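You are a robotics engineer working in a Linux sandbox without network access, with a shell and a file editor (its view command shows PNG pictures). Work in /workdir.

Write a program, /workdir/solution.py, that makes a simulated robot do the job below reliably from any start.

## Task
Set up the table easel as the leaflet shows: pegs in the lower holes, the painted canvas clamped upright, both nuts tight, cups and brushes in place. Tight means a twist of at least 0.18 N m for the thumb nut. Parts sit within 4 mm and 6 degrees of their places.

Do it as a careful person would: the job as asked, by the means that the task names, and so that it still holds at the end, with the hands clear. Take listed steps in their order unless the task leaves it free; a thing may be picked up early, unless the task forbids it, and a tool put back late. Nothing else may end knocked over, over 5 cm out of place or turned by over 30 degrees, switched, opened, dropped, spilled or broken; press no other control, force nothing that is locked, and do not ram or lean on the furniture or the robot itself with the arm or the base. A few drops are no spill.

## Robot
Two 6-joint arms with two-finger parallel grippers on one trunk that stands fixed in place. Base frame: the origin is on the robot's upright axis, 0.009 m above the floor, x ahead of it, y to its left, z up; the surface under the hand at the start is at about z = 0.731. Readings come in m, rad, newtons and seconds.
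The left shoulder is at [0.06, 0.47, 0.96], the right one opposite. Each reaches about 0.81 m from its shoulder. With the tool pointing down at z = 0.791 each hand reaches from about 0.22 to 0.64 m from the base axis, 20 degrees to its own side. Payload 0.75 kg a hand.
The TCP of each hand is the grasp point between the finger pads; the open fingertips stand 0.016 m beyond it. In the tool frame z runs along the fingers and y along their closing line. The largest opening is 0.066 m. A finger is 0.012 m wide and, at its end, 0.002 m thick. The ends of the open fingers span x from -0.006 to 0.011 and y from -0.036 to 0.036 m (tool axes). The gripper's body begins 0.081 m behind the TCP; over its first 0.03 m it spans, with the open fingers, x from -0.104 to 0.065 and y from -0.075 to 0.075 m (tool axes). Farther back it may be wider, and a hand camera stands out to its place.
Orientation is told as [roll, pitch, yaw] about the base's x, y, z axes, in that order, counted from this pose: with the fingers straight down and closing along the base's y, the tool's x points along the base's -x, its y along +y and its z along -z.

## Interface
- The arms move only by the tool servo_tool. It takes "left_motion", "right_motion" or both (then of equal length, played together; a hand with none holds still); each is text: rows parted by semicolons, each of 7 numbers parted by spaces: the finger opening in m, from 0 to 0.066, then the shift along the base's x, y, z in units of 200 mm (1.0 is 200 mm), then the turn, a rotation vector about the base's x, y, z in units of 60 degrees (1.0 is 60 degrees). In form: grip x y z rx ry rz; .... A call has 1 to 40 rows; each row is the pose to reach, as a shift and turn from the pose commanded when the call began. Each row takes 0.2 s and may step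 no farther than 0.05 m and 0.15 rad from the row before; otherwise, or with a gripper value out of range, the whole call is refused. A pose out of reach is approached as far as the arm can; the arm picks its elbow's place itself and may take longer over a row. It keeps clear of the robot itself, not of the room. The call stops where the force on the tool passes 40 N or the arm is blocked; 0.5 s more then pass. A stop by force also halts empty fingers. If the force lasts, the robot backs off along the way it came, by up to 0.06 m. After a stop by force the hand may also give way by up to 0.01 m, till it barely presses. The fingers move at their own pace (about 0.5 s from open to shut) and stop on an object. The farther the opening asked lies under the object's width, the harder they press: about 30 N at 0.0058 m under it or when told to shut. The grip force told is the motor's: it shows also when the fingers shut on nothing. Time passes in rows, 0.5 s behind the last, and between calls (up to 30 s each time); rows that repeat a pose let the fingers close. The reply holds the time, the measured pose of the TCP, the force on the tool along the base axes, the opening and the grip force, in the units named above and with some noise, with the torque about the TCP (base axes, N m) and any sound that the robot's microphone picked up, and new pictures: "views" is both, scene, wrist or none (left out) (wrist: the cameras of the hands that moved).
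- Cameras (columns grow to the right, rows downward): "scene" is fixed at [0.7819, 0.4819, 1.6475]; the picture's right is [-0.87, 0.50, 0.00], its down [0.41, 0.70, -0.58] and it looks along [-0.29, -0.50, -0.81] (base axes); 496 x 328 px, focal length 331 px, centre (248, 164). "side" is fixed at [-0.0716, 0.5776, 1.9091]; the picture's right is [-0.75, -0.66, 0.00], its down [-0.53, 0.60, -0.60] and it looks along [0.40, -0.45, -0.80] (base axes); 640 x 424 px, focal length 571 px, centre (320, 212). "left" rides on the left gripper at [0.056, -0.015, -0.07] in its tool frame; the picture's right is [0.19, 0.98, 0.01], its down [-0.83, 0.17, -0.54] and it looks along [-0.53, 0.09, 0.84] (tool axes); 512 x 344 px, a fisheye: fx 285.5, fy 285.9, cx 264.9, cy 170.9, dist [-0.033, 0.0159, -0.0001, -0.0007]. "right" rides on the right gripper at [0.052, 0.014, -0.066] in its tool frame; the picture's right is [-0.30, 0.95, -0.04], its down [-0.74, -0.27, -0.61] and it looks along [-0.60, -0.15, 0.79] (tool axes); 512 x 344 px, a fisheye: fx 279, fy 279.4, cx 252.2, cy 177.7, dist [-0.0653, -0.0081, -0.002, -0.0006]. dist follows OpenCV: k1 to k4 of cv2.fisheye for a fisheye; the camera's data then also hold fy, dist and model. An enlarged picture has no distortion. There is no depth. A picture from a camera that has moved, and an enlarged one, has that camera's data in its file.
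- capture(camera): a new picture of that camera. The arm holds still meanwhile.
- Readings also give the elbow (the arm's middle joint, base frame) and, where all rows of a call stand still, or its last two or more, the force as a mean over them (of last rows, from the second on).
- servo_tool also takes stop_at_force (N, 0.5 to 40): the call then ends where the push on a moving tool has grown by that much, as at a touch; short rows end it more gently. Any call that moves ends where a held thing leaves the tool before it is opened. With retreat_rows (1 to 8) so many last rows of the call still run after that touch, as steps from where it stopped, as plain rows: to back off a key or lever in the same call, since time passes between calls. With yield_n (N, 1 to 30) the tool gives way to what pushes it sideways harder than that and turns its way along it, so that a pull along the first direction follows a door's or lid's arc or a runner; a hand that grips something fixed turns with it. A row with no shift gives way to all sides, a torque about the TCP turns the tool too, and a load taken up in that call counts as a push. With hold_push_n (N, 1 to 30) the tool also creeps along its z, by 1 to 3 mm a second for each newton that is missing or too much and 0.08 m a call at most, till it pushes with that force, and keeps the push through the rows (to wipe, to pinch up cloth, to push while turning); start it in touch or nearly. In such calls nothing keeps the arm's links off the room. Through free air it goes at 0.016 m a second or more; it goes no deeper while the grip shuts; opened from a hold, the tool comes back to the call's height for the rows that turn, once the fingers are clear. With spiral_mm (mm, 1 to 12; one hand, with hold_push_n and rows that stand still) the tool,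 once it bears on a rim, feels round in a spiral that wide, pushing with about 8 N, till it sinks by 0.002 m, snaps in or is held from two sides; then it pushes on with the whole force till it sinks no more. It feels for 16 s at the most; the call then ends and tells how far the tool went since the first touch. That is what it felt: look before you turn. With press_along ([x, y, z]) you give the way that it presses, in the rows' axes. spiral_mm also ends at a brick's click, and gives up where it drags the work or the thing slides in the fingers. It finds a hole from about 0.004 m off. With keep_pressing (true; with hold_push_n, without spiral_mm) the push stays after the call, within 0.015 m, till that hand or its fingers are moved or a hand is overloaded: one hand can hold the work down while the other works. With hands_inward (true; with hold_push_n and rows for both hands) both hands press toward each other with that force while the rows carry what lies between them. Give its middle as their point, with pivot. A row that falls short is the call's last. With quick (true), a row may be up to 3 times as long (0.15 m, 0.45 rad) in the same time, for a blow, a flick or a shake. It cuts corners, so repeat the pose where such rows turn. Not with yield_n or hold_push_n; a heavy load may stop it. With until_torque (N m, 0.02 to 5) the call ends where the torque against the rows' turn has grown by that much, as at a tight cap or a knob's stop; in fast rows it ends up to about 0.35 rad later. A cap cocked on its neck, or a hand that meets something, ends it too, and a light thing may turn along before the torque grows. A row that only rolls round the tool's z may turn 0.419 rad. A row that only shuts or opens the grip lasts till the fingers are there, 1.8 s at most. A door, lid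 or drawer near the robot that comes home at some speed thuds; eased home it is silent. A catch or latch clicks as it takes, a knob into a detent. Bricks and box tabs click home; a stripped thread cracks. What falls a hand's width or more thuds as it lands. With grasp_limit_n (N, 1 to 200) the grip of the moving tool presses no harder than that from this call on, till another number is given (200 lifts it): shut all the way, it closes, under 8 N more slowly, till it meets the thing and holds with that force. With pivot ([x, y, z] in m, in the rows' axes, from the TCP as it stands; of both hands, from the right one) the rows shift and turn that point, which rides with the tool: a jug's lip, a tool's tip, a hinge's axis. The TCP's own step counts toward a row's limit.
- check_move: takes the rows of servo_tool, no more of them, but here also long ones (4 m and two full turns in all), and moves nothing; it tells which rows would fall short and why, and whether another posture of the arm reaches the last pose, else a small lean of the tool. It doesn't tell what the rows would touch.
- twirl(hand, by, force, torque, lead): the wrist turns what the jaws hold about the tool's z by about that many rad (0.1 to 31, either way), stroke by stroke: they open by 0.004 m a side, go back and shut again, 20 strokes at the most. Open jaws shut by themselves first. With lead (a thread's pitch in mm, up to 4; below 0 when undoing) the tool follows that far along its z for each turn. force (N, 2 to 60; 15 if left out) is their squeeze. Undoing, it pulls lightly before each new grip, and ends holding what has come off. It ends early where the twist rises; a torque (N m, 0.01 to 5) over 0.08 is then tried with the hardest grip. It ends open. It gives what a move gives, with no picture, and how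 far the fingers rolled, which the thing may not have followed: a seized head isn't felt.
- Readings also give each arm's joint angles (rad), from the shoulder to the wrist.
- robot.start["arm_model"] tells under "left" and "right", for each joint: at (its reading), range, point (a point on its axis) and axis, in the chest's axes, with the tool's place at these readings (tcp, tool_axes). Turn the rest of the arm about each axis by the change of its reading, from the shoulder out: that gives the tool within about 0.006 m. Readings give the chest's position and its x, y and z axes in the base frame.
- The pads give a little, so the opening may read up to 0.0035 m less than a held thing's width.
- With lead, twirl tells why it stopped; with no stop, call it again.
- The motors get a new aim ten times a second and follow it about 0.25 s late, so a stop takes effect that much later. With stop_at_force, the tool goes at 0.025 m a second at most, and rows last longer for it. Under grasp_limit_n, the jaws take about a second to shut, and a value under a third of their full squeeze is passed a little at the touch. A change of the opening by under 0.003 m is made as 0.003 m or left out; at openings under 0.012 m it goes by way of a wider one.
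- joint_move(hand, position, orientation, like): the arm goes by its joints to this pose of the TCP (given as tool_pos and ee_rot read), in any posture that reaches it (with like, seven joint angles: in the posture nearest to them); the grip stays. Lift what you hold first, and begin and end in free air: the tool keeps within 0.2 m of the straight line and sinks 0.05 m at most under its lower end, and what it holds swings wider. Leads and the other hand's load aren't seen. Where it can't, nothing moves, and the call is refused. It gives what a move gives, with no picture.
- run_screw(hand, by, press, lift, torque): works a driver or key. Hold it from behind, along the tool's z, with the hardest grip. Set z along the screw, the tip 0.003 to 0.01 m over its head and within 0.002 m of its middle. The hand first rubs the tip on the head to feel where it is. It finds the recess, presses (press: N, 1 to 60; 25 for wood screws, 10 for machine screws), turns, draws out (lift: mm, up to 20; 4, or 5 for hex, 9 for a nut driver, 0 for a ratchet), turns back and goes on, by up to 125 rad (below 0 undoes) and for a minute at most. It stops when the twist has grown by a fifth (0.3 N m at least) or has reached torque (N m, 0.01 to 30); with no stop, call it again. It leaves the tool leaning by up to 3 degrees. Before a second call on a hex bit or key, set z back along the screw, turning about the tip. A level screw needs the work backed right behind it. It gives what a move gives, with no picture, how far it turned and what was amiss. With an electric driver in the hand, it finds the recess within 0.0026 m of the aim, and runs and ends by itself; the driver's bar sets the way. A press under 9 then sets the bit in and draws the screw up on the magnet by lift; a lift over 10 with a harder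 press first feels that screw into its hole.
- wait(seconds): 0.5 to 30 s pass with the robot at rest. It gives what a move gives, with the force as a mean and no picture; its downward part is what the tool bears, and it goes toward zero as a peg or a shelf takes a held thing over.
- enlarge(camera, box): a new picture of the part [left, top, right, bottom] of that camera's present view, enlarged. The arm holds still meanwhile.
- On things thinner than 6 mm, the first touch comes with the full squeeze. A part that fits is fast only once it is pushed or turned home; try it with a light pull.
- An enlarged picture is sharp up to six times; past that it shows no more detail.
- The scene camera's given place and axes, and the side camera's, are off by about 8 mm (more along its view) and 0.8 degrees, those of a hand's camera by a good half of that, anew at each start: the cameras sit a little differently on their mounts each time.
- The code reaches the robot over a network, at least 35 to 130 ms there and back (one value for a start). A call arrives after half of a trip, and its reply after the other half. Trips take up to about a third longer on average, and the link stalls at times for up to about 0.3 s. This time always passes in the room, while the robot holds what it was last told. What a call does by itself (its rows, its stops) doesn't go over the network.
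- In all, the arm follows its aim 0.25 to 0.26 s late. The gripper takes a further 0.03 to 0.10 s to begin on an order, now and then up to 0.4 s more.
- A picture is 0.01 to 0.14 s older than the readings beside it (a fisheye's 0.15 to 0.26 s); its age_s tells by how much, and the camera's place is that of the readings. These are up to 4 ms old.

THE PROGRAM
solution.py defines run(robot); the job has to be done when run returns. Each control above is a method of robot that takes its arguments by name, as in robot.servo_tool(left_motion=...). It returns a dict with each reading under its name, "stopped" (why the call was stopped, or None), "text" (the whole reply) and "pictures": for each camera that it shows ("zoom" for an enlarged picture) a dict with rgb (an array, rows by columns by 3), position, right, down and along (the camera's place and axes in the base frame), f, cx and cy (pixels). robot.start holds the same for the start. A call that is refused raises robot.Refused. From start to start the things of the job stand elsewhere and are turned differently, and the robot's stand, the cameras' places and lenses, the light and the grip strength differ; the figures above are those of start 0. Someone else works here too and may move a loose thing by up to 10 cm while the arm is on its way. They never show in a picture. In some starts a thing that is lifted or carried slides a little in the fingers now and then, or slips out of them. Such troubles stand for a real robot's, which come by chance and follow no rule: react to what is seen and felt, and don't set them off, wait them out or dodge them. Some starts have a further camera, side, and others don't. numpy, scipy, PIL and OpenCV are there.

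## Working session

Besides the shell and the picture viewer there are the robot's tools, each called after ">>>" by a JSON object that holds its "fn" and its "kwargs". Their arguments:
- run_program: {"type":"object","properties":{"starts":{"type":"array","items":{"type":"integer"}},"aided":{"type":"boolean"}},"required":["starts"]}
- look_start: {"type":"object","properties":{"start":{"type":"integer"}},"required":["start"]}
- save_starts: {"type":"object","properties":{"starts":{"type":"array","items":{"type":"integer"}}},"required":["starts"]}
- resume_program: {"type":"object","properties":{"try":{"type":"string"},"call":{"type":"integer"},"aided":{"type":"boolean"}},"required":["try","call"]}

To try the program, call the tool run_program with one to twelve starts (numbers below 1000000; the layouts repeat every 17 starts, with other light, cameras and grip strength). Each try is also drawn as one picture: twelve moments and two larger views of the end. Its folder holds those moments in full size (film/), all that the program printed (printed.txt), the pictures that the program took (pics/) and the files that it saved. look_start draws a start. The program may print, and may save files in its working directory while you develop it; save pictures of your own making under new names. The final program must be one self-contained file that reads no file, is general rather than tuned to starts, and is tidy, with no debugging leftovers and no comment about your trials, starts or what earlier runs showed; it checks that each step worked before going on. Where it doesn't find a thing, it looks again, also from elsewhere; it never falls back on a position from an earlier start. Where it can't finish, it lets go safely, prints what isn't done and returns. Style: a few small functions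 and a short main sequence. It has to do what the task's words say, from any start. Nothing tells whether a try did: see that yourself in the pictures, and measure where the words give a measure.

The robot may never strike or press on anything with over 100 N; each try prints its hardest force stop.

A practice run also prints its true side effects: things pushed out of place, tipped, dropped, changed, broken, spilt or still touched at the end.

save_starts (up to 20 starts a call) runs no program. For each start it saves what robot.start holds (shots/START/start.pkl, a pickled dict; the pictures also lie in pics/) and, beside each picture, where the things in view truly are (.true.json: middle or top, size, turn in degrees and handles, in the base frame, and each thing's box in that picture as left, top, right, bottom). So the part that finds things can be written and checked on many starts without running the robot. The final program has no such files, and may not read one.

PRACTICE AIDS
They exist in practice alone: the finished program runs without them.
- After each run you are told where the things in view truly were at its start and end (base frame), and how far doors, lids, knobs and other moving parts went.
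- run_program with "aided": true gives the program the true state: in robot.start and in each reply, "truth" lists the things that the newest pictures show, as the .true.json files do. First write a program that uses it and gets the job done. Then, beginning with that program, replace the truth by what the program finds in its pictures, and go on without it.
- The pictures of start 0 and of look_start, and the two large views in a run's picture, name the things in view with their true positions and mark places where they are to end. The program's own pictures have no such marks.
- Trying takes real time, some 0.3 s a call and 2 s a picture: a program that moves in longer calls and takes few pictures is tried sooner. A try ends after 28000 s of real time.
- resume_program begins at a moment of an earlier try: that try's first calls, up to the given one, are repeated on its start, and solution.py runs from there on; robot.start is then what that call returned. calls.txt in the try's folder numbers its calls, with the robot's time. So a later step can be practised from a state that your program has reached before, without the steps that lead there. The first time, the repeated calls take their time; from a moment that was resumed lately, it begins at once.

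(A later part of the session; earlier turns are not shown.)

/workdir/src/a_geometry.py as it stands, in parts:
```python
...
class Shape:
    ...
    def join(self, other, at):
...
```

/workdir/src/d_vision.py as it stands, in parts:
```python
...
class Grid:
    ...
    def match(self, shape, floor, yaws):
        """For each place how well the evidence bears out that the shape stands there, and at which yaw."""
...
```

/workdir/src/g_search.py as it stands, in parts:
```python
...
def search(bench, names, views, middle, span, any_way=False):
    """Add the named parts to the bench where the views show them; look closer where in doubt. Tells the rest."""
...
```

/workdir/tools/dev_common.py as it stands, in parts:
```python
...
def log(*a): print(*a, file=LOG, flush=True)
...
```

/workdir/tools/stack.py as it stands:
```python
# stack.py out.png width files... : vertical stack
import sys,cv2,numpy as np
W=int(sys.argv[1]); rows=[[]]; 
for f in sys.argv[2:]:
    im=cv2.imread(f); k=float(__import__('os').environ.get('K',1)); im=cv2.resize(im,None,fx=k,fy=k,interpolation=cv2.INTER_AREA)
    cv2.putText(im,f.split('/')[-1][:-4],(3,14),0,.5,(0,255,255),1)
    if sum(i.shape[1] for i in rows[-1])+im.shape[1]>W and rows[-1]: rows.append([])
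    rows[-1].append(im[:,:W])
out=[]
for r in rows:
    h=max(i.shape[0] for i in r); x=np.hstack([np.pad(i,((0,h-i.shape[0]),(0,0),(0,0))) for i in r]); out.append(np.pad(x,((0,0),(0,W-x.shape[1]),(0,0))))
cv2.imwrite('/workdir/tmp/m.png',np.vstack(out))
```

>>> {"fn": "run_program", "kwargs": {"starts": [0,1,2,3,4,5,6,7]}}

```text
start 0: the program ran to its end; ended at 2614 s after 1533 calls; force stops 0; side effects: none; picture: runs/043_start0/film.png
truly, at the start (base frame, m): easel base middle [0.469, -0.031, 0.768], turned -83.0 degrees; easel upright middle [0.635, 0.056, 0.854], turned 87.0 degrees; rest peg middle [0.364, -0.325, 0.754], turned -155.0 degrees; easel upright middle [0.603, -0.083, 0.854], turned 98.0 degrees; rest peg middle [0.355, 0.012, 0.754], turned 116.0 degrees; cross rail middle [0.375, 0.284, 0.744], turned 65.0 degrees; picture ledge middle [0.467, 0.24, 0.747], turned 76.0 degrees; top clamp middle [0.567, 0.263, 0.747], turned -106.0 degrees; head rail middle [0.663, 0.224, 0.743], turned -98.0 degrees; painted canvas middle [0.623, -0.319, 0.787], turned 87.0 degrees; dipper cup middle [0.415, -0.284, 0.756], turned 107.0 degrees; dipper cup middle [0.499, -0.517, 0.75], turned -92.0 degrees; blue stencil brush middle [0.53, -0.293, 0.797], turned -135.0 degrees; green stencil brush middle [0.514, -0.401, 0.792], turned -108.0 degrees; yellow stencil brush middle [0.503, -0.238, 0.787], turned -61.0 degrees; thumb nut middle [0.336, -0.142, 0.744], turned -28.0 degrees
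truly, at the end (base frame, m): easel base middle [0.47, -0.031, 0.768], turned -82.0 degrees; easel upright middle [0.478, 0.031, 0.877], turned 97.0 degrees; rest peg middle [0.475, -0.091, 0.82], turned 111.0 degrees; easel upright middle [0.494, -0.088, 0.877], turned 97.0 degrees; rest peg middle [0.447, 0.026, 0.816], turned -104.0 degrees; cross rail middle [0.473, -0.031, 0.803], turned -82.0 degrees; picture ledge middle [0.468, -0.031, 0.835], turned -81.0 degrees; top clamp middle [0.491, -0.028, 0.94], turned -82.0 degrees; head rail middle [0.505, -0.027, 0.976], turned -82.0 degrees; painted canvas middle [0.474, -0.029, 0.888], turned -82.0 degrees; dipper cup middle [0.419, 0.086, 0.764], turned 144.0 degrees; dipper cup middle [0.488, 0.095, 0.764], turned -85.0 degrees; blue stencil brush middle [0.532, -0.15, 0.805], turned -112.0 degrees; green stencil brush middle [0.487, -0.156, 0.8], turned -72.0 degrees; yellow stencil brush middle [0.441, -0.162, 0.795], turned 63.0 degrees; thumb nut middle [0.498, 0.033, 0.989], turned -117.0 degrees
fitted 16 [1533 t2614 cpu188] MB 378

start 1: the program ran to its end; ended at 778 s after 432 calls; force stops 0; side effects: none; picture: runs/043_start1/film.png
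truly, at the start (base frame, m): easel base middle [0.466, -0.111, 0.777], turned -100.0 degrees; easel upright middle [0.633, -0.015, 0.864], turned 88.0 degrees; rest peg middle [0.344, -0.102, 0.763], turned -111.0 degrees; easel upright middle [0.627, -0.155, 0.864], turned 88.0 degrees; rest peg middle [0.488, -0.358, 0.763], turned -129.0 degrees; cross rail middle [0.379, 0.175, 0.753], turned 88.0 degrees; picture ledge middle [0.453, 0.174, 0.757], turned 76.0 degrees; top clamp middle [0.574, 0.167, 0.756], turned 91.0 degrees; head rail middle [0.647, 0.174, 0.752], turned -78.0 degrees; painted canvas middle [0.628, -0.39, 0.796], turned 88.0 degrees; dipper cup middle [0.441, -0.288, 0.765], turned 114.0 degrees; dipper cup middle [0.396, -0.554, 0.759], turned 34.0 degrees; blue stencil brush middle [0.531, -0.43, 0.807], turned 90.0 degrees; green stencil brush middle [0.531, -0.321, 0.802], turned 120.0 degrees; yellow stencil brush middle [0.504, -0.392, 0.797], turned -60.0 degrees; thumb nut middle [0.389, -0.398, 0.754], turned 12.0 degrees
truly, at the end (base frame, m): easel base middle [0.466, -0.111, 0.777], turned -100.0 degrees; easel upright middle [0.492, -0.055, 0.887], turned 80.0 degrees; rest peg middle [0.344, -0.102, 0.763], turned -111.0 degrees; easel upright middle [0.621, -0.163, 0.769], turned 178.0 degrees; rest peg middle [0.488, -0.358, 0.763], turned -129.0 degrees; cross rail middle [0.379, 0.175, 0.753], turned 88.0 degrees; picture ledge middle [0.453, 0.174, 0.757], turned 76.0 degrees; top clamp middle [0.574, 0.167, 0.756], turned 91.0 degrees; head rail middle [0.647, 0.174, 0.752], turned -78.0 degrees; painted canvas middle [0.628, -0.39, 0.796], turned 88.0 degrees; dipper cup middle [0.441, -0.288, 0.765], turned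 114.0 degrees; dipper cup middle [0.396, -0.554, 0.759], turned 34.0 degrees; blue stencil brush middle [0.531, -0.429, 0.807], turned 89.0 degrees; green stencil brush middle [0.53, -0.321, 0.802], turned 120.0 degrees; yellow stencil brush middle [0.504, -0.392, 0.797], turned -60.0 degrees; thumb nut middle [0.388, -0.398, 0.754], turned 12.0 degrees
Stopped: the upright is not to be found. Not done: upright, cross rail, peg, peg, ledge, canvas, clamp, head rail, nut, nut, cup, cup, yellow brush, green brush, blue brush.
fitted 1 [432 t778 cpu155] MB 408

start 2: the program ran to its end; ended at 2678 s after 1600 calls; force stops 0; side effects: none; picture: runs/043_start2/film.png
truly, at the start (base frame, m): easel base middle [0.408, 0.069, 0.767], turned -87.0 degrees; easel upright middle [0.566, 0.175, 0.854], turned 94.0 degrees; rest peg middle [0.553, -0.152, 0.753], turned -166.0 degrees; easel upright middle [0.576, 0.035, 0.854], turned -89.0 degrees; rest peg middle [0.312, -0.053, 0.753], turned 40.0 degrees; cross rail middle [0.257, 0.412, 0.743], turned -89.0 degrees; picture ledge middle [0.383, 0.35, 0.747], turned 87.0 degrees; top clamp middle [0.476, 0.368, 0.746], turned 81.0 degrees; head rail middle [0.576, 0.388, 0.742], turned 62.0 degrees; painted canvas middle [0.601, -0.199, 0.786], turned 94.0 degrees; dipper cup middle [0.318, -0.275, 0.755], turned 47.0 degrees; dipper cup middle [0.355, -0.318, 0.755], turned 149.0 degrees; blue stencil brush middle [0.491, -0.295, 0.797], turned -172.0 degrees; green stencil brush middle [0.493, -0.167, 0.792], turned 110.0 degrees; yellow stencil brush middle [0.501, -0.205, 0.787], turned 105.0 degrees; thumb nut middle [0.587, -0.3, 0.744], turned -1.0 degrees
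truly, at the end (base frame, m): easel base middle [0.409, 0.07, 0.767], turned -87.0 degrees; easel upright middle [0.422, 0.13, 0.877], turned 93.0 degrees; rest peg middle [0.409, 0.01, 0.819], turned -52.0 degrees; easel upright middle [0.428, 0.011, 0.877], turned -87.0 degrees; rest peg middle [0.401, 0.129, 0.819], turned -91.0 degrees; cross rail middle [0.412, 0.069, 0.802], turned -87.0 degrees; picture ledge middle [0.408, 0.069, 0.836], turned -87.0 degrees; top clamp middle [0.431, 0.071, 0.941], turned -87.0 degrees; head rail middle [0.445, 0.071, 0.975], turned -87.0 degrees; painted canvas middle [0.414, 0.069, 0.89], turned -87.0 degrees; dipper cup middle [0.367, 0.189, 0.763], turned 26.0 degrees; dipper cup middle [0.437, 0.193, 0.763], turned -172.0 degrees; blue stencil brush middle [0.462, -0.053, 0.805], turned -162.0 degrees; green stencil brush middle [0.416, -0.056, 0.8], turned -149.0 degrees; yellow stencil brush middle [0.37, -0.059, 0.795], turned 98.0 degrees; thumb nut middle [0.449, 0.012, 0.989], turned 6.0 degrees
fitted 16 [1600 t2678 cpu204] MB 400

start 3: the program ran to its end; ended at 1318 s after 756 calls; force stops 0; side effects: none; picture: runs/043_start3/film.png
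truly, at the start (base frame, m): easel base middle [0.416, -0.03, 0.783], turned -93.0 degrees; easel upright middle [0.598, 0.081, 0.869], turned 85.0 degrees; rest peg middle [0.305, -0.033, 0.768], turned 102.0 degrees; easel upright middle [0.587, -0.059, 0.869], turned 85.0 degrees; rest peg middle [0.286, -0.228, 0.768], turned 96.0 degrees; cross rail middle [0.341, 0.265, 0.758], turned 66.0 degrees; picture ledge middle [0.445, 0.237, 0.762], turned 100.0 degrees; top clamp middle [0.533, 0.221, 0.761], turned 83.0 degrees; head rail middle [0.617, 0.339, 0.757], turned 154.0 degrees; painted canvas middle [0.578, -0.294, 0.801], turned 85.0 degrees; dipper cup middle [0.351, -0.268, 0.77], turned -24.0 degrees; dipper cup middle [0.42, -0.451, 0.764], turned -45.0 degrees; blue stencil brush middle [0.478, -0.286, 0.812], turned -66.0 degrees; green stencil brush middle [0.483, -0.221, 0.807], turned -146.0 degrees; yellow stencil brush middle [0.451, -0.36, 0.802], turned 47.0 degrees; thumb nut middle [0.414, -0.275, 0.759], turned -113.0 degrees
truly, at the end (base frame, m): easel base middle [0.413, -0.031, 0.783], turned -93.0 degrees; easel upright middle [0.432, 0.029, 0.892], turned 87.0 degrees; rest peg middle [0.413, 0.029, 0.834], turned 56.0 degrees; easel upright middle [0.426, -0.091, 0.892], turned 87.0 degrees; rest peg middle [0.407, -0.09, 0.834], turned 56.0 degrees; cross rail middle [0.416, -0.031, 0.818], turned -93.0 degrees; picture ledge middle [0.412, -0.03, 0.852], turned -93.0 degrees; top clamp middle [0.533, 0.221, 0.761], turned 83.0 degrees; head rail middle [0.618, 0.339, 0.757], turned 154.0 degrees; painted canvas middle [0.418, -0.03, 0.905], turned -93.0 degrees; dipper cup middle [0.351, -0.268, 0.77], turned -24.0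 degrees; dipper cup middle [0.42, -0.451, 0.764], turned -45.0 degrees; blue stencil brush middle [0.478, -0.285, 0.812], turned -66.0 degrees; green stencil brush middle [0.483, -0.221, 0.807], turned -146.0 degrees; yellow stencil brush middle [0.451, -0.36, 0.802], turned 47.0 degrees; thumb nut middle [0.414, -0.275, 0.759], turned -113.0 degrees
Stopped: the canvas is not to be found. Not done: canvas, clamp, head rail, nut, nut, cup, cup, yellow brush, green brush, blue brush.
fitted 6 [756 t1318 cpu162] MB 391

start 4: the program ran to its end; ended at 1553 s after 957 calls; force stops 0; side effects: none; picture: runs/043_start4/film.png
truly, at the start (base frame, m): easel base middle [0.417, 0.066, 0.782], turned -83.0 degrees; easel upright middle [0.565, 0.19, 0.868], turned 80.0 degrees; rest peg middle [0.324, -0.067, 0.768], turned -16.0 degrees; easel upright middle [0.586, 0.052, 0.868], turned 103.0 degrees; rest peg middle [0.464, -0.142, 0.768], turned -51.0 degrees; cross rail middle [0.275, 0.289, 0.758], turned -96.0 degrees; picture ledge middle [0.47, 0.36, 0.761], turned -69.0 degrees; top clamp middle [0.368, 0.324, 0.761], turned 86.0 degrees; head rail middle [0.581, 0.395, 0.757], turned -14.0 degrees; painted canvas middle [0.627, -0.21, 0.801], turned 95.0 degrees; dipper cup middle [0.45, -0.186, 0.77], turned -147.0 degrees; dipper cup middle [0.534, -0.34, 0.77], turned -142.0 degrees; blue stencil brush middle [0.526, -0.305, 0.811], turned 147.0 degrees; green stencil brush middle [0.526, -0.132, 0.806], turned 49.0 degrees; yellow stencil brush middle [0.508, -0.237, 0.801], turned 49.0 degrees; thumb nut middle [0.572, -0.212, 0.758], turned -111.0 degrees
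truly, at the end (base frame, m): easel base middle [0.416, 0.065, 0.782], turned -83.0 degrees; easel upright middle [0.425, 0.126, 0.891], turned 97.0 degrees; rest peg middle [0.406, 0.123, 0.834], turned -119.0 degrees; easel upright middle [0.439, 0.007, 0.891], turned 97.0 degrees; rest peg middle [0.42, 0.005, 0.834], turned 128.0 degrees; cross rail middle [0.419, 0.065, 0.817], turned 97.0 degrees; picture ledge middle [0.415, 0.064, 0.851], turned -83.0 degrees; top clamp middle [0.368, 0.325, 0.761], turned 86.0 degrees; head rail middle [0.581, 0.395, 0.757], turned -14.0 degrees; painted canvas middle [0.421, 0.065, 0.904], turned -83.0 degrees; dipper cup middle [0.45, -0.186, 0.77], turned -147.0 degrees; dipper cup middle [0.534, -0.34, 0.77], turned -142.0 degrees; blue stencil brush middle [0.526, -0.305, 0.811], turned 147.0 degrees; green stencil brush middle [0.526, -0.132, 0.806], turned 49.0 degrees; yellow stencil brush middle [0.508, -0.237, 0.801], turned 49.0 degrees; thumb nut middle [0.572, -0.212, 0.758], turned -111.0 degrees
Stopped: the canvas is not to be found. Not done: canvas, clamp, head rail, nut, nut, cup, cup, yellow brush, green brush, blue brush.
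fitted 6 [957 t1553 cpu193] MB 426

start 5: the program ran to its end; ended at 1670 s after 994 calls; force stops 0; side effects: none; picture: runs/043_start5/film.png
truly, at the start (base frame, m): easel base middle [0.369, -0.055, 0.774], turned -95.0 degrees; easel upright middle [0.558, 0.025, 0.86], turned 85.0 degrees; rest peg middle [0.463, -0.303, 0.76], turned -159.0 degrees; easel upright middle [0.546, -0.115, 0.86], turned 85.0 degrees; rest peg middle [0.577, -0.359, 0.754], turned -66.0 degrees; cross rail middle [0.297, 0.244, 0.75], turned 85.0 degrees; picture ledge middle [0.41, 0.234, 0.753], turned 88.0 degrees; top clamp middle [0.492, 0.226, 0.753], turned 81.0 degrees; head rail middle [0.582, 0.149, 0.749], turned 56.0 degrees; painted canvas middle [0.537, -0.35, 0.793], turned 85.0 degrees; dipper cup middle [0.327, -0.25, 0.762], turned 24.0 degrees; dipper cup middle [0.362, -0.452, 0.762], turned 143.0 degrees; blue stencil brush middle [0.41, -0.4, 0.803], turned 41.0 degrees; green stencil brush middle [0.433, -0.367, 0.798], turned 142.0 degrees; yellow stencil brush middle [0.443, -0.277, 0.793], turned 68.0 degrees; thumb nut middle [0.259, -0.349, 0.75], turned 21.0 degrees
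truly, at the end (base frame, m): easel base middle [0.38, -0.056, 0.774], turned -100.0 degrees; easel upright middle [0.405, 0.0, 0.883], turned 80.0 degrees; rest peg middle [0.383, 0.005, 0.826], turned 78.0 degrees; easel upright middle [0.386, -0.118, 0.883], turned 80.0 degrees; cross rail middle [0.382, -0.057, 0.809], turned 80.0 degrees; picture ledge middle [0.378, -0.056, 0.843], turned -100.0 degrees; top clamp middle [0.401, -0.06, 0.948], turned -99.0 degrees; head rail middle [0.415, -0.063, 0.982], turned -99.0 degrees; painted canvas middle [0.384, -0.059, 0.896], turned -99.0 degrees; dipper cup middle [0.327, -0.25, 0.762], turned 24.0 degrees; dipper cup middle [0.362, -0.452, 0.762], turned 143.0 degrees; blue stencil brush middle [0.41, -0.4, 0.803], turned 41.0 degrees; green stencil brush middle [0.433, -0.367, 0.798], turned 142.0 degrees; yellow stencil brush middle [0.443, -0.277, 0.793], turned 68.0 degrees; thumb nut middle [0.259, -0.349, 0.75], turned 21.0 degrees; thumb nut middle [0.425, -0.003, 0.996], turned 53.0 degrees
Stopped: the nut is not where it should be. Not done: nut, nut, cup, cup, yellow brush, green brush, blue brush.
fitted 10 [994 t1670 cpu154] MB 404

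start 6: the program ran to its end; ended at 2507 s after 1442 calls; force stops 0; side effects: none; picture: runs/043_start6/film.png
truly, at the start (base frame, m): easel base middle [0.456, -0.051, 0.772], turned 78.0 degrees; easel upright middle [0.631, 0.079, 0.858], turned 86.0 degrees; rest peg middle [0.535, -0.26, 0.757], turned 90.0 degrees; easel upright middle [0.619, -0.06, 0.858], turned 85.0 degrees; rest peg middle [0.369, -0.223, 0.757], turned 99.0 degrees; cross rail middle [0.361, 0.251, 0.747], turned 84.0 degrees; picture ledge middle [0.451, 0.269, 0.751], turned 78.0 degrees; top clamp middle [0.555, 0.27, 0.75], turned -82.0 degrees; head rail middle [0.644, 0.275, 0.746], turned 91.0 degrees; painted canvas middle [0.609, -0.295, 0.79], turned 85.0 degrees; dipper cup middle [0.419, -0.25, 0.76], turned -107.0 degrees; dipper cup middle [0.458, -0.471, 0.754], turned -64.0 degrees; blue stencil brush middle [0.5, -0.326, 0.801], turned 17.0 degrees; green stencil brush middle [0.509, -0.287, 0.796], turned -66.0 degrees; yellow stencil brush middle [0.515, -0.222, 0.791], turned -64.0 degrees; thumb nut middle [0.619, -0.404, 0.748], turned -27.0 degrees
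truly, at the end (base frame, m): easel base middle [0.454, -0.048, 0.772], turned 78.0 degrees; easel upright middle [0.45, 0.014, 0.881], turned 78.0 degrees; rest peg middle [0.481, 0.009, 0.819], turned -111.0 degrees; easel upright middle [0.425, -0.103, 0.881], turned 78.0 degrees; rest peg middle [0.456, -0.11, 0.819], turned 52.0 degrees; cross rail middle [0.451, -0.047, 0.807], turned 78.0 degrees; picture ledge middle [0.457, -0.048, 0.837], turned 78.0 degrees; top clamp middle [0.433, -0.043, 0.941], turned 78.0 degrees; head rail middle [0.419, -0.04, 0.98], turned 78.0 degrees; painted canvas middle [0.45, -0.045, 0.89], turned 78.0 degrees; dipper cup middle [0.463, -0.174, 0.768], turned 55.0 degrees; dipper cup middle [0.394, -0.159, 0.768], turned -151.0 degrees; blue stencil brush middle [0.434, 0.085, 0.809], turned 90.0 degrees; green stencil brush middle [0.48, 0.076, 0.804], turned 86.0 degrees; yellow stencil brush middle [0.525, 0.066, 0.799], turned -45.0 degrees; thumb nut middle [0.43, 0.018, 0.993], turned 64.0 degrees
fitted 16 [1442 t2507 cpu172] MB 406

start 7: the program ran to its end; ended at 1633 s after 990 calls; force stops 0; side effects: easel ledge on the floor; picture: runs/043_start7/film.png
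truly, at the start (base frame, m): easel base middle [0.373, -0.008, 0.771], turned -87.0 degrees; easel upright middle [0.572, 0.103, 0.858], turned 88.0 degrees; rest peg middle [0.594, -0.341, 0.757], turned -36.0 degrees; easel upright middle [0.567, -0.037, 0.858], turned 88.0 degrees; rest peg middle [0.334, -0.288, 0.757], turned -79.0 degrees; cross rail middle [0.31, 0.292, 0.747], turned 86.0 degrees; picture ledge middle [0.402, 0.28, 0.751], turned 83.0 degrees; top clamp middle [0.485, 0.259, 0.75], turned 93.0 degrees; head rail middle [0.575, 0.267, 0.746], turned 101.0 degrees; painted canvas middle [0.568, -0.272, 0.79], turned 88.0 degrees; dipper cup middle [0.262, -0.061, 0.757], turned -17.0 degrees; dipper cup middle [0.423, -0.391, 0.759], turned -89.0 degrees; blue stencil brush middle [0.453, -0.247, 0.801], turned -156.0 degrees; green stencil brush middle [0.47, -0.203, 0.796], turned 160.0 degrees; yellow stencil brush middle [0.465, -0.333, 0.791], turned 52.0 degrees; thumb nut middle [0.259, -0.396, 0.742], turned -125.0 degrees
truly, at the end (base frame, m): easel base middle [0.375, -0.009, 0.771], turned -87.0 degrees; easel upright middle [0.387, 0.052, 0.881], turned 93.0 degrees; rest peg middle [0.375, -0.069, 0.823], turned -109.0 degrees; easel upright middle [0.394, -0.068, 0.881], turned 93.0 degrees; rest peg middle [0.368, 0.051, 0.823], turned 106.0 degrees; cross rail middle [0.378, -0.009, 0.806], turned 93.0 degrees; picture ledge middle [0.39, -0.362, 0.005], turned -59.0 degrees; top clamp middle [0.486, 0.259, 0.75], turned 94.0 degrees; head rail middle [0.575, 0.267, 0.746], turned 101.0 degrees; painted canvas middle [0.571, -0.271, 0.79], turned 88.0 degrees; dipper cup middle [0.262, -0.061, 0.757], turned -20.0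 degrees; dipper cup middle [0.426, -0.391, 0.759], turned -89.0 degrees; blue stencil brush middle [0.456, -0.247, 0.801], turned -156.0 degrees; green stencil brush middle [0.473, -0.203, 0.796], turned 161.0 degrees; yellow stencil brush middle [0.469, -0.333, 0.791], turned 52.0 degrees; thumb nut middle [0.259, -0.396, 0.742], turned -129.0 degrees
Stopped: the fingers missed the ledge. Not done: ledge, canvas, clamp, head rail, nut, nut, cup, cup, yellow brush, green brush, blue brush.
fitted 5 [990 t1634 cpu256] MB 405
```

```bash
cd /workdir; cat > tools/sum.sh <<'E'
#!/bin/bash
for d in /workdir/runs/$1_*; do echo "== $(basename $d) $(tail -2 $d/printed.txt | tr '\n' ' ' | cut -c1-200)"; grep -h "TROUBLE\|CALL\|Error" $d/log.txt | sed "s/'_run_module_as_main', //; s/'_run_code', //; s/'<module>', //; s/'run', //; s/'install', //; s/'//g" | cut -c1-${2:-150} | head -${3:-12}; done
E
chmod +x tools/sum.sh; tools/sum.sh 043
```

```text
== 043_start0 fitted 16 [1533 t2614 cpu188] MB 378 
  TROUBLE [721 t1181 cpu143] (the head rail is not where it should be,) [set_down, line_up, update]
  TROUBLE [735 t1202 cpu144] (the head rail is not where it should be,) [set_down, line_up, update]
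== 043_start1 Stopped: the upright is not to be found. Not done: upright, cross rail, peg, peg, ledge, canvas, clamp, head rail, nut, nut, cup, cup, yellow brush, green brush, blue brush. fitted 1 [432 t778 cpu155]
CALL 290 servo_tool [heard: thud]
  TROUBLE [309 t530 cpu99] (the upright has not stayed in its place,) [confirm, misplacement]
  TROUBLE [431 t772 cpu155] (the upright is not to be found,) [loose_part, look_for]
== 043_start2 fitted 16 [1600 t2678 cpu204] MB 400 
  TROUBLE [697 t1122 cpu149] (the canvas does not sit right,) [confirm]
== 043_start3 Stopped: the canvas is not to be found. Not done: canvas, clamp, head rail, nut, nut, cup, cup, yellow brush, green brush, blue brush. fitted 6 [756 t1318 cpu162] MB 391 
  TROUBLE [442 t774 cpu100] (the ledge is not where it should be,) [fetch, take, update]
  TROUBLE [454 t793 cpu102] (the ledge has gone,) [fetch, locate]
  TROUBLE [630 t1074 cpu123] (the canvas does not sit right,) [confirm]
  TROUBLE [643 t1094 cpu125] (the canvas has gone,) [fetch, locate]
  TROUBLE [755 t1313 cpu162] (the canvas is not to be found,) [loose_part, look_for]
== 043_start4 Stopped: the canvas is not to be found. Not done: canvas, clamp, head rail, nut, nut, cup, cup, yellow brush, green brush, blue brush. fitted 6 [957 t1553 cpu193] MB 426 
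  TROUBLE [276 t476 cpu90] (the upright does not sit right,) [confirm]
  TROUBLE [347 t580 cpu99] (the upright does not sit right,) [confirm]
  TROUBLE [838 t1333 cpu155] (the canvas does not sit right,) [confirm]
  TROUBLE [851 t1353 cpu158] (the canvas has gone,) [fetch, locate]
  TROUBLE [955 t1545 cpu193] (the canvas is not to be found,) [loose_part, look_for]
== 043_start5 Stopped: the nut is not where it should be. Not done: nut, nut, cup, cup, yellow brush, green brush, blue brush. fitted 10 [994 t1670 cpu154] MB 404 
CALL 979 servo_tool [stopped in row 18 (left hand): the held thing left the tool; the commanded pose is now the measured one]
  TROUBLE [993 t1666 cpu154] (the nut is not where it should be,) [tighten, __init__, update]
== 043_start6 fitted 16 [1442 t2507 cpu172] MB 406 
== 043_start7 Stopped: the fingers missed the ledge. Not done: ledge, canvas, clamp, head rail, nut, nut, cup, cup, yellow brush, green brush, blue brush. fitted 5 [990 t1634 cpu256] MB 405 
  TROUBLE [260 t456 cpu84] (the upright does not sit right,) [confirm]
CALL 588 servo_tool [stopped in row 5 (left hand): the held thing left the tool; the commanded pose is now the measured one]
  TROUBLE [588 t915 cpu115] (the ledge has slipped from the fingers,) [fetch, take, check_hold]
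CALL 627 servo_tool [heard: thud, thud, thud, thud, stopped in row 17 (left hand): the held thing left the tool; the commanded pose is now the measure
  TROUBLE [627 t981 cpu127] (the left arm found no free way,) [fetch, go]
  TROUBLE [754 t1203 cpu161] (the ledge has gone,) [fetch, locate]
  TROUBLE [888 t1456 cpu222] (the ledge has gone,) [fetch, locate]
  TROUBLE [935 t1543 cpu243] (the ledge has gone,) [fetch, locate]
  TROUBLE [989 t1629 cpu256] (the fingers missed the ledge,) [fetch, take]
```

```bash
cd /workdir; sed -n '/^STEP 0/,/not stayed/p' runs/043_start1/log.txt | cut -c1-190 | grep -v "locate"; sed -n 280,295p runs/043_start1/calls.txt | tr '\n' ';'; ls runs/043_start1/*.jpg | sed 's/.*\///' | tr '\n' ' '
```

```text
STEP 0 upright [134 t278 cpu81]
  plan [140 t289 cpu85] upright 3.96 left pad [  0.   0. 160.] z [ 0.   -0.95 -0.31] y [1. 0. 0.] seat
    1 take upright moved [-0.3  1.4 -1.6 -0.   0.  -0. ] sup 0.79 202
    1 check_hold upright moved [ 1.8 -0.2 -0.2 -0.1 -0.5  0. ] sup 0.84 94
  plan [153 t316 cpu86] upright 0.27 left pad [  0.   0. 160.] z [ 0.   -0.95 -0.32] y [ 1. -0.  0.] seat
    1 find_base base moved [ 1.1  0.4 -0.  -0.  -0.  -0.2] sup 0.9 805
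    2 line_up upright moved [ 0.3 -0.3  1.5 -0.1 -0.4  0. ] sup 0.79 262
    register [ 0.8 -0.3 -0. ]~[0.3 0.4] [1.2 0.3 0.5]~[0.3 0.4] [0. 0. 0.]~[1.9 1.9]
    3 line_up upright moved [ 0.7 -0.  -0.8 -0.   0.   0. ] sup 0.76 313
    sink [0. 0.] 0 [ 0.6 -0.1 40.2] -> [-0.4  2.2 14.7] [ 0.6  0.1 -0.3] F [-0. -1.  4.] w 16.8 33.0 [188 t367 cpu88]
    sink [0. 0.] 12 [-0.4  2.2 14.7] -> [-1.6 -2.5 -1.8] [-0.5  0.8 -0.2] F [ 3.  1. 14.] w 16.8 32.5 [189 t368 cpu88]
    register [1.1 0.1 0.4]~[0.3 0.4] [ 1.2 -1.2  0.1]~[0.4 0.4]
    4 misplacement upright moved [ 4.1 -1.8  0.6 -0.5 -0.5  1.7] sup 0.63 647
  MISPLACED upright [-0.4  1.7 -0.4] tilt 0.2
STATE s1 call 198 time 381.3
STEP 1 upright [198 t381 cpu89]
  plan [206 t398 cpu91] upright 1.04 right pad [ 0.  0. 70.] z [ 0.   -0.74 -0.67] y [1. 0. 0.] seat
    4 take upright moved [-0.1  2.1 -2.5  0.  -0.  -0. ] sup 0.69 310
    5 check_hold upright moved [-2.   0.9 -1.1  0.   0.4 -0. ] sup 0.32 152
  plan [218 t415 cpu92] upright 0.21 right pad [ 0.  0. 70.] z [ 0.   -0.74 -0.67] y [1. 0. 0.] seat
    5 find_base base moved [-0.8 -0.2  0.   0.   0.   0.2] sup 0.82 613
    6 line_up upright moved [-1.5  1.  -3.   0.3  1.7 -0. ] sup 0.74 344
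    register [ 0.3 -0.3  0. ]~[0.3 0.4] [ 0.2 -0.2  0.4]~[0.3 0.4] [0.1 0.  0.4]~[1.7 1.2]
    7 line_up upright moved [ 0.3 -0.1  0.3  0.   0.  -0. ] sup 0.82 273
    sink [0. 0.] 0 [-0.1  0.2 38.2] -> [-0.2  1.6 33.6] [0.5 0.1 0.3] F [ 1. -3.  7.] w 16.8 33.4 [241 t455 cpu94]
    sink [0. 0.] 12 [-0.2  1.6 33.6] -> [-0.1  2.5 33.5] [ 0.8 -0.   0.4] F [ 2. -2. 23.] w 16.8 32.5 [242 t456 cpu94]
    sink [0. 0.] 25 [-0.1  2.5 33.5] -> [ 0.2 -0.5 24.5] [ 0.6 -0.3  0.5] F [ 5. -7. 35.] w 16.8 33.1 [245 t459 cpu94]
    sink [1.4 0. ] 0 [ 1.1  0.1 27.7] -> [ 0.9  2.  24.6] [ 0.7 -0.2  0.6] F [ 1. -1.  6.] w 16.8 32.8 [250 t464 cpu94]
    sink [1.4 0. ] 12 [ 0.9  2.  24.6] -> [ 0.9  2.4 24.7] [ 0.9 -0.5  0.8] F [ 1. -1. 20.] w 16.8 33.0 [251 t465 cpu94]
    sink [1.4 0. ] 25 [ 0.9  2.4 24.7] -> [ 0.6  2.1 24.3] [ 0.9 -0.6  1.3] F [-1. -0. 29.] w 16.8 33.2 [252 t466 cpu94]
    sink [-1.4  0. ] 0 [-1.9  0.1 27.7] -> [-2.5  2.4 23.8] [0.7 0.1 0.1] F [ 1. -2.  6.] w 16.8 33.0 [259 t472 cpu94]
    sink [-1.4  0. ] 12 [-2.5  2.4 23.8] -> [-0.8  2.6 23.8] [ 1.  -0.1  0.3] F [ 1. -2. 22.] w 16.8 32.8 [260 t473 cpu94]
    sink [-1.4  0. ] 25 [-0.8  2.6 23.8] -> [-0.6  3.2 23.8] [1.  0.1 0.2] F [ 4. -4. 38.] w 16.8 33.0 [261 t474 cpu94]
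    sink [-0.7  1.2] 0 [-1.   1.5 27.7] -> [-1.2  3.  23.5] [ 0.7 -0.1  0.2] F [ 2. -3. 11.] w 16.8 32.8 [266 t479 cpu94]
    sink [-0.7  1.2] 12 [-1.2  3.  23.5] -> [-1.2  4.  23.7] [ 0.9 -0.1  0.5] F [ 2. -2. 23.] w 16.8 33.4 [267 t480 cpu94]
    sink [-0.7  1.2] 25 [-1.2  4.  23.7] -> [-0.2  4.  21.8] [0.8 0.2 0.4] F [ 0.  1. 29.] w 16.8 33.1 [268 t481 cpu94]
    sink [ 0.7 -1.2] 0 [ 0.5 -1.5 25. ] -> [ 0.5  1.6 21.3] [ 0.7 -0.4  0.7] F [ 0. -3.  9.] w 16.8 33.4 [273 t486 cpu94]
    sink [ 0.7 -1.2] 12 [ 0.5  1.6 21.3] -> [ 0.3  2.5 21.5] [ 1.  -0.5  1.1] F [ 1. -1. 21.] w 16.8 32.7 [274 t487 cpu94]
    sink [ 0.7 -1.2] 25 [ 0.3  2.5 21.5] -> [ 0.3  0.5 20.2] [ 0.9 -0.7  1.2] F [-2.  3. 29.] w 16.8 33.0 [275 t488 cpu94]
    sink [-0.7 -1.2] 0 [-0.3 -1.4 23.6] -> [-0.2  1.2 19.4] [ 0.7 -0.4  0.7] F [ 5. -4.  8.] w 16.8 33.4 [282 t494 cpu94]
    sink [-0.7 -1.2] 12 [-0.2  1.2 19.4] -> [-0.6  2.1 19.9] [ 0.8 -0.3  0.6] F [ 6. -5. 21.] w 16.8 33.1 [283 t495 cpu94]
    sink [-0.7 -1.2] 25 [-0.6  2.1 19.9] -> [ 0.9 -0.6 -1.8] [ 0.  -0.1  0.1] F [ 4. -1. 28.] w 17.0 32.8 [288 t500 cpu94]
CALL 290 servo_tool ['heard: thud']
    register [ 0.5  0.3 -0.2]~[0.3 0.4] [ 0.9 -0.1 -0.9]~[0.4 0.6]
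    8 misplacement upright moved [-9.8  1.9  1.6 -1.5 -0.1 -1.4] sup 0.31 643
    register [ 1.   0.6 -0.8]~[0.3 0.4] [ 0.6  0.6 -0.3]~[0.3 0.4]
    9 misplacement upright moved [ 1.6 -0.4 -0.5 -0.2 -0.6 -0.4] sup 0.28 641
    register [ 1.2  0.4 -0.1]~[0.3 0.4] [ 0.9  0.2 -1.1]~[0.3 0.4]
    10 misplacement upright moved [ 4.9 -0.9 -1.  -0.1 -1.5 -0. ] sup 0.22 794
  TROUBLE [309 t530 cpu99] ('the upright has not stayed in its place',) ['_run_code', '<module>', 'run', 'install', 'confirm', 'misplacement']
280 492.0 s joint_move;281 493.0 s servo_tool;282 494.0 s servo_tool;283 495.0 s servo_tool;284 496.0 s servo_tool;285 496.9 s servo_tool;286 497.9 s servo_tool;287 498.9 s servo_tool;288 499.9 s servo_tool;289 501.0 s servo_tool;290 502.2 s servo_tool;291 504.0 s servo_tool;292 507.7 s servo_tool;293 508.8 s wait;294 508.9 s enlarge;295 512.1 s servo_tool;v001_locate_upright.jpg v002_line_up_upright.jpg v003_line_up_upright.jpg v004_misplacement_upright.jpg v005_check_hold_upright.jpg v006_line_up_upright.jpg v007_line_up_upright.jpg v008_misplacement_upright.jpg v009_misplacement_upright.jpg v010_misplacement_upright.jpg v011_search_upright.jpg v012_search_upright.jpg v013_search_upright.jpg v014_search_upright.jpg 
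```

```bash
cd /workdir && D=runs/043_start1; K=0.8 python tools/stack.py 1420 $D/v005* $D/v008* $D/v006* $D/v007* 
```

```text
(no output)
```

View /workdir/tmp/m.png

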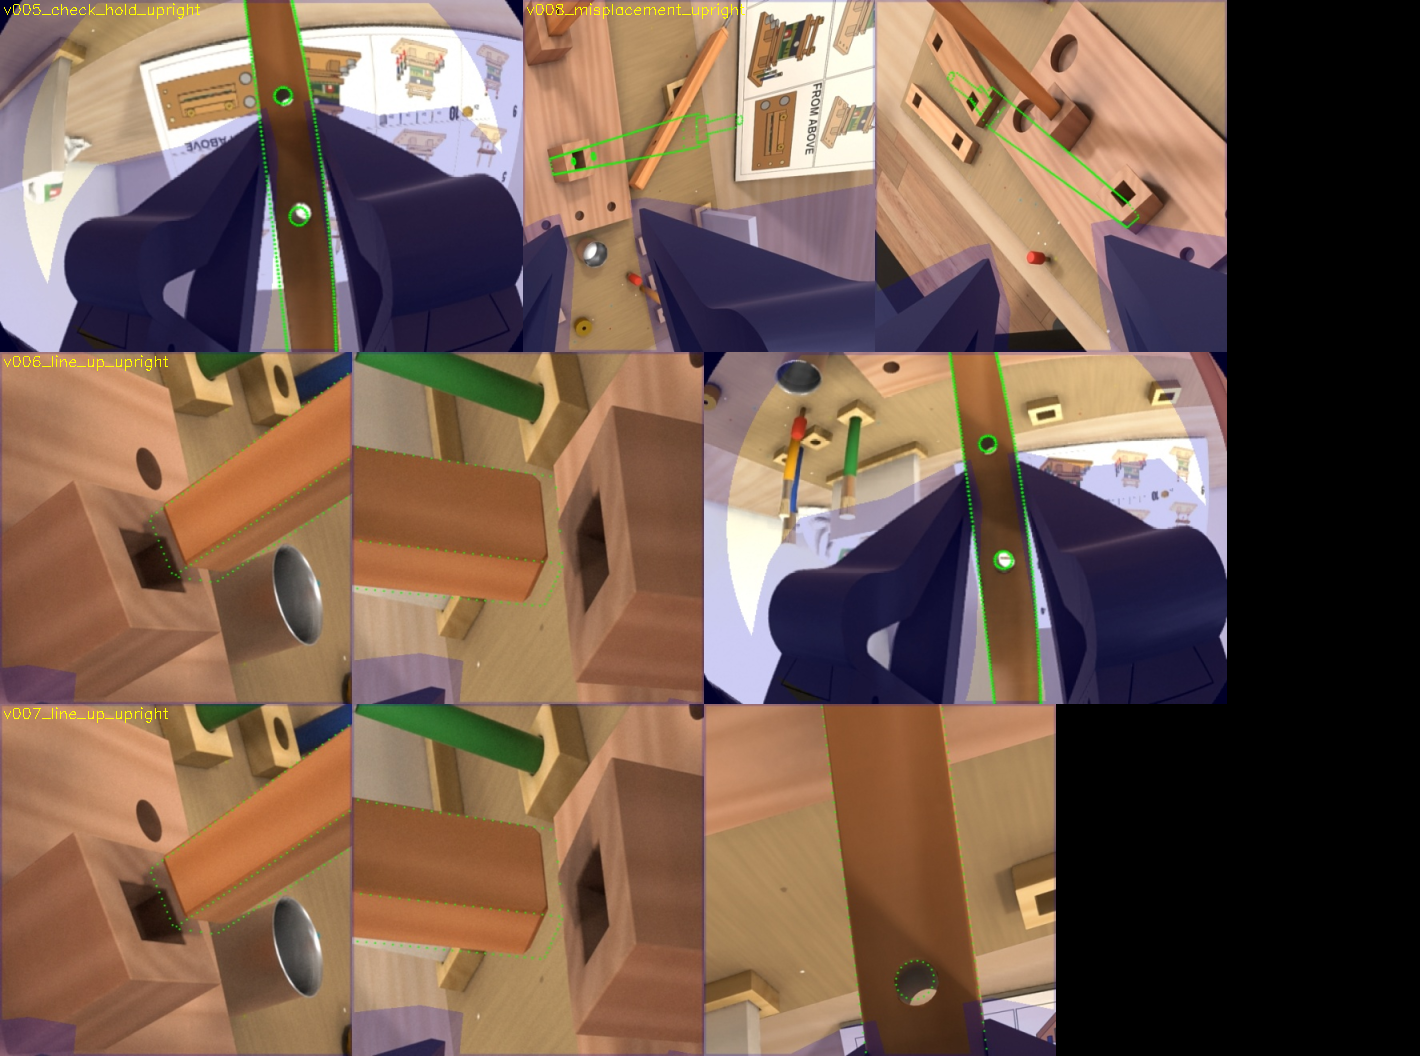

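```bash
cd /workdir && cat > tools/sinks.py <<'E'
import sys,glob,re
for d in sorted(glob.glob(f'/workdir/runs/{sys.argv[1]}_*')):
    out=[];cur=None
    for l in open(d+'/log.txt'):
        if l.startswith('STEP'): out.append('|'+l.split()[1]+':')
        m=re.match(r'\s+sink \[(.*?)\] (\d+) \[(.*?)\] -> \[(.*?)\]',l)
        if m: out.append(('' if m[2]=='0' else 'f')+f"{float(m[4].split()[2]):.0f}")
        if 'MISPLACED' in l and len(sys.argv)>2: out.append('('+','.join(f'{float(x):.0f}' for x in re.search(r'\[(.*?)\]',l)[1].split())+')')
    print(d.split('_')[-1],' '.join(out).replace(': ',':').replace(' |','|').replace('-0','0').replace(' (','(')[:900])
E
python tools/sinks.py 043 m
```

```text
start0 |0:-1(0,0,1)|1:2(0,0,0)|2:0(0,0,0)|3:0(0,0,1)|4:15 -1(0,0,1)|5:-1(0,0,-1)|6:0(2,1,-1)|7:1(1,0,0)|8:3 f2(-1,1,-1)|9:-1(-1,1,0)(-3,4,-1)(0,1,-7)|10:-1 0(2,1,2)(1,1,-6)|11:0(0,-1,0)|12:0 8 f-3(0,-1,0)|13:-1(0,0,0)|14:0(-1,0,0)|15:0(0,0,1)
start1 |0:15 f-2(0,2,0)|1:34 f34 f24 25 f25 f24 24 f24 f24 24 f24 f22 21 f22 f20 19 f20 f-2
start2 |0:34 36 13 f0(-1,1,-1)|1:0(0,1,0)|2:180 f179 2(1,0,0)|3:0(1,0,1)|4:0 0(0,0,1)|5:0(-1,0,-1)|6:0(-2,-5,-8)(-1,-5,0) 0(0,0,-2)|7:0(0,0,-1)|8:1(0,2,1)|9:0 0(1,2,0)(1,2,-6)|10:5 5 5 0(-3,2,0)(-1,2,-6)|11:0 -1(0,0,0)|12:1 0(1,0,0)|13:13 13 6 f-8(-4,-2,0)|14:0(0,0,0)|15:13 0(0,0,0)
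start3 |0:27 f27 f-2(0,-4,0)|1:22 f0(0,3,1)|2:-1(0,0,0)|3:0(0,0,1)|4:0(0,1,0)|5:-1(-1,0,-1)|6:0(0,5,1)(0,5,1)
start4 |0:34 36 1(0,0,2)|1:6 f5 f-10(0,-2,-9)(0,2,-8) 27 f-7(2,-1,-7)(0,-1,-8) 12 f-5(0,-2,-6)(0,0,0)|2:0(0,0,0)|3:0(0,0,1)|4:15 15 15 -1(0,0,1)|5:-1(0,0,-1)|6:1(-1,0,1)(-28,4,0)
start5 |0:0(0,2,0)|1:34 1(0,0,0)|2:1(0,0,0)|3:15 16 15 0(0,0,1)|4:-1 0(0,0,1)|5:-1(-1,0,-1)|6:1(0,1,0)|7:0(0,0,1)|8:0(0,1,0)|9:0(1,1,0)(7,-8,-1)(12,-5,0)
start6 |0:2(0,0,1)|1:-1(0,0,0)|2:0(-1,-1,0)|3:0(1,1,0)|4:1 15 0(0,-1,1)|5:-1(-1,0,0)|6:0(0,0,3)|7:-1(1,1,2)|8:1(0,0,1)|9:-1(1,0,0)(0,1,-6)|10:-1(1,1,0)(1,4,-6)|11:-1(0,0,-2)|12:0(0,0,-1)|13:0(-1,0,0)|14:0(0,0,0)|15:0(0,0,0)
start7 |0:-1(0,0,0)|1:16 f-6(1,-2,-6)(1,-1,-6) 35 35 36 36 36 36 1(0,0,0)|2:1(1,0,0)|3:0(0,-1,1)|4:0 15 0(0,0,1)|5:
```

```bash
cd /workdir && sed -n '/^STEP 5/,/no free way/p' runs/043_start7/log.txt | cut -c1-170; sed -n '/^STEP 6/,/has gone/p' runs/043_start3/log.txt | cut -c1-170 | tail -12;  sed -n '/^STATE n9/,$p' runs/043_start5/log.txt | cut -c1-170
```

```text
STEP 5 ledge [567 t880 cpu110]
    22 locate ledge moved [ 0.  -0.1  0.1  0.1  0.1  0.1] sup 0.92 452
  plan [576 t897 cpu115] ledge 3.44 left pad [0. 0. 9.] z [ 0.21  0.   -0.98] y [-0. -1. -0.] 611
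    22 take ledge moved [ 0.2 -0.   0.1 -0.  -0.   0. ] sup 0.91 194
CALL 588 servo_tool ['stopped in row 5 (left hand): the held thing left the tool; the commanded pose is now the measured one']
  TROUBLE [588 t915 cpu115] ('the ledge has slipped from the fingers',) ['<module>', 'run', 'install', 'fetch', 'take', 'check_hold']
  likeliest ledge (False,) 0.92 [402. 282. 739.] 83 tilt 0
    22 locate ledge moved [-0.1 -0.3  0.6  0.  -0.1 -0.1] sup 0.87 453
  plan [616 t957 cpu123] ledge 3.41 left pad [0. 0. 9.] z [ 0.21  0.   -0.98] y [-0. -1. -0.] 611
    22 take ledge moved [ 0.1 -0.1 -0.3 -0.   0.  -0. ] sup 0.8 178
    22 check_hold ledge moved [-0.2 -0.5 -0.1 -0.7  0.1  0. ] sup 0.92 163
  plan [626 t972 cpu127] ledge 3.05 left pad [ 0. -0.  9.] z [ 0.22 -0.   -0.98] y [-0. -1. -0.] 612
CALL 627 servo_tool ['heard: thud, thud, thud, thud', 'stopped in row 17 (left hand): the held thing left the tool; the commanded pose is now the measured one']
  TROUBLE [627 t981 cpu127] ('the left arm found no free way',) ['_run_code', '<module>', 'run', 'install', 'fetch', 'go']
    register [0. 0. 0.]~[1.9 1.9] [-0.7 -1.1  0.2]~[0.4 0.5]
    28 misplacement canvas moved [ 4.5 -2.6  0.9  2.7 -2.   3.4] sup 0.47 168
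  MISPLACED canvas [-0.2  5.3  1.3] tilt 8.5
    28 find_base base moved [ 0.1  0.7 -0.  -0.   0.   0. ] sup 0.95 163
    register [0. 0. 0.]~[1.9 1.9] [ 0.1 -0.1  0.5]~[0.4 0.5]
    29 misplacement canvas moved [-0.   0.8 -0.1 -2.6 -0.2 -2.5] sup 0.55 286
  MISPLACED canvas [-0.3  5.2  1.2] tilt 8.3
    29 find_base base moved [ 0.5 -0.3  0.  -0.  -0.  -0. ] sup 0.86 443
  TROUBLE [630 t1074 cpu123] ('the canvas does not sit right',) ['_run_module_as_main', '_run_code', '<module>', 'run', 'install', 'confirm']
    30 locate canvas moved [ 0.2  0.7 -0.4 -0.1 -0.  -0.8] sup 0.38 153
    31 locate canvas moved [ 0.5  1.  -0.7 -0.   0.  -0.6] sup 0.46 179
  TROUBLE [643 t1094 cpu125] ('the canvas has gone',) ['_run_code', '<module>', 'run', 'install', 'fetch', 'locate']
STATE n9 call 830 time 1284.0
    36 __init__ nut moved [ 0.7 -0.3 -0.4  0.5  0.1  1.1] sup 0.88 83
    stroke 1 left 105 (105.0, 6) 0.12  105 [ 0.1 -0.3 -0.2] T 0.07 F [-3. -5. -1.] 0.0258 [840 t1306 cpu148]
    stroke 7 left 105 (105.0, 6) 0.12  105 [-0.1 -0.7 -0.3] T 0.07 F [-3. -5. -0.] 0.0258 [864 t1378 cpu148]
    stroke 13 left 105 (105.0, 6) 0.12  105 [ 0.5 -0.6 -0. ] T 0.1 F [-4. -5. -0.] 0.0256 [888 t1444 cpu148]
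    stroke 19 left 105 (105.0, 6) 0.12  105 [ 0.4  0.1 -0.2] T 0.06 F [-3. -4. -1.] 0.0254 [912 t1513 cpu149]
    stroke 21 left 105 (105.0, 6) 0.12 STOP 86 [-0.4 -0.1  0.1] T -0.24 F [0. 2. 6.] 0.0252 [920 t1535 cpu149]
    stroke 22 left 105 (70.5, 2) 0.12 STOP 35 [-0.6 -1.2  0.7] T 0.03 F [-3. -2. -3.] 0.0256 [925 t1542 cpu149]
    stroke 23 left 105 (70.5, 2) 0.5  68 [-0.3  0.1  0.7] T 0.45 F [-2. -4. -1.] 0.0254 [930 t1551 cpu149]
    stroke 24 left 105 (70.5, 2) 0.5  69 [-0.5  0.4  0.2] T 0.37 F [-2. -3. -1.] 0.0254 [934 t1560 cpu149]
    stroke 25 left 105 (70.5, 2) 0.27  69 [-0.6 -0.7  0.5] T 0.29 F [-2. -4. -1.] 0.0254 [938 t1571 cpu149]
    stroke 26 left 105 (70.5, 2) 0.27 STOP 43 [-1.4 -0.8 -0.8] T 0.12 F [-0.  0.  2.] 0.0254 [942 t1578 cpu149]
    register [-0.4 -0.4  0.1]~[0.6 1.6] [-0.3  0.3  0.1]~[1.1 1.3]
    37 misplacement nut moved [-8.9 -5.6  0.7 -4.1  1.  12.7] sup 0.51 165
  MISPLACED nut [ 6.6 -7.6 -1. ] tilt 6.0
    38 __init__ nut moved [ 4.5  8.9 -0.6  4.2  6.2  5. ] sup 0.52 78
    stroke 1 left 105 (105.0, 6) 0.12 STOP 4 [ 2.6 -3.8  1.1] T -0.41 F [-4. -4. -4.] 0.0252 [961 t1605 cpu151]
    stroke 2 left 105 (70.5, 2) 0.12 STOP 37 [-1.3  0.5  2.1] T 0.07 F [-1. -1.  0.] 0.0252 [966 t1611 cpu151]
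    stroke 3 left 105 (70.5, 2) 0.5  68 [-6.1 -3.1  0.3] T 0.39 F [-6. -4. -1.] 0.0244 [971 t1620 cpu151]
    stroke 4 left 105 (70.5, 2) 0.5  69 [-7.5 -3.7  0.4] T 0.25 F [-6. -5. -1.] 0.0237 [975 t1630 cpu151]
CALL 979 servo_tool ['stopped in row 18 (left hand): the held thing left the tool; the commanded pose is now the measured one']
    stroke 5 left 105 (70.5, 2) 0.27 STOP 70 [-3.3 -1.2 -0.5] T 0.04 F [ 0. -1.  1.] 0.0 [979 t1642 cpu151]
    register [0. 0. 0.]~[1.9 1.9] [0. 0. 0.]~[1.9 1.9]
    39 misplacement nut moved [ -2.5 -14.9   1.6  -6.6  -7.6 -13.4] sup 0.5 162
  MISPLACED nut [12.4 -5.3  0.4] tilt 6.5
    40 __init__ nut moved [-0.8 -0.3  1.6 -0.7 -0.3 -0.4] sup 0.45 69
  TROUBLE [993 t1666 cpu154] ('the nut is not where it should be',) ['_run_code', '<module>', 'run', 'tighten', '__init__', 'update']
STATE end call 993 time 1665.5
```

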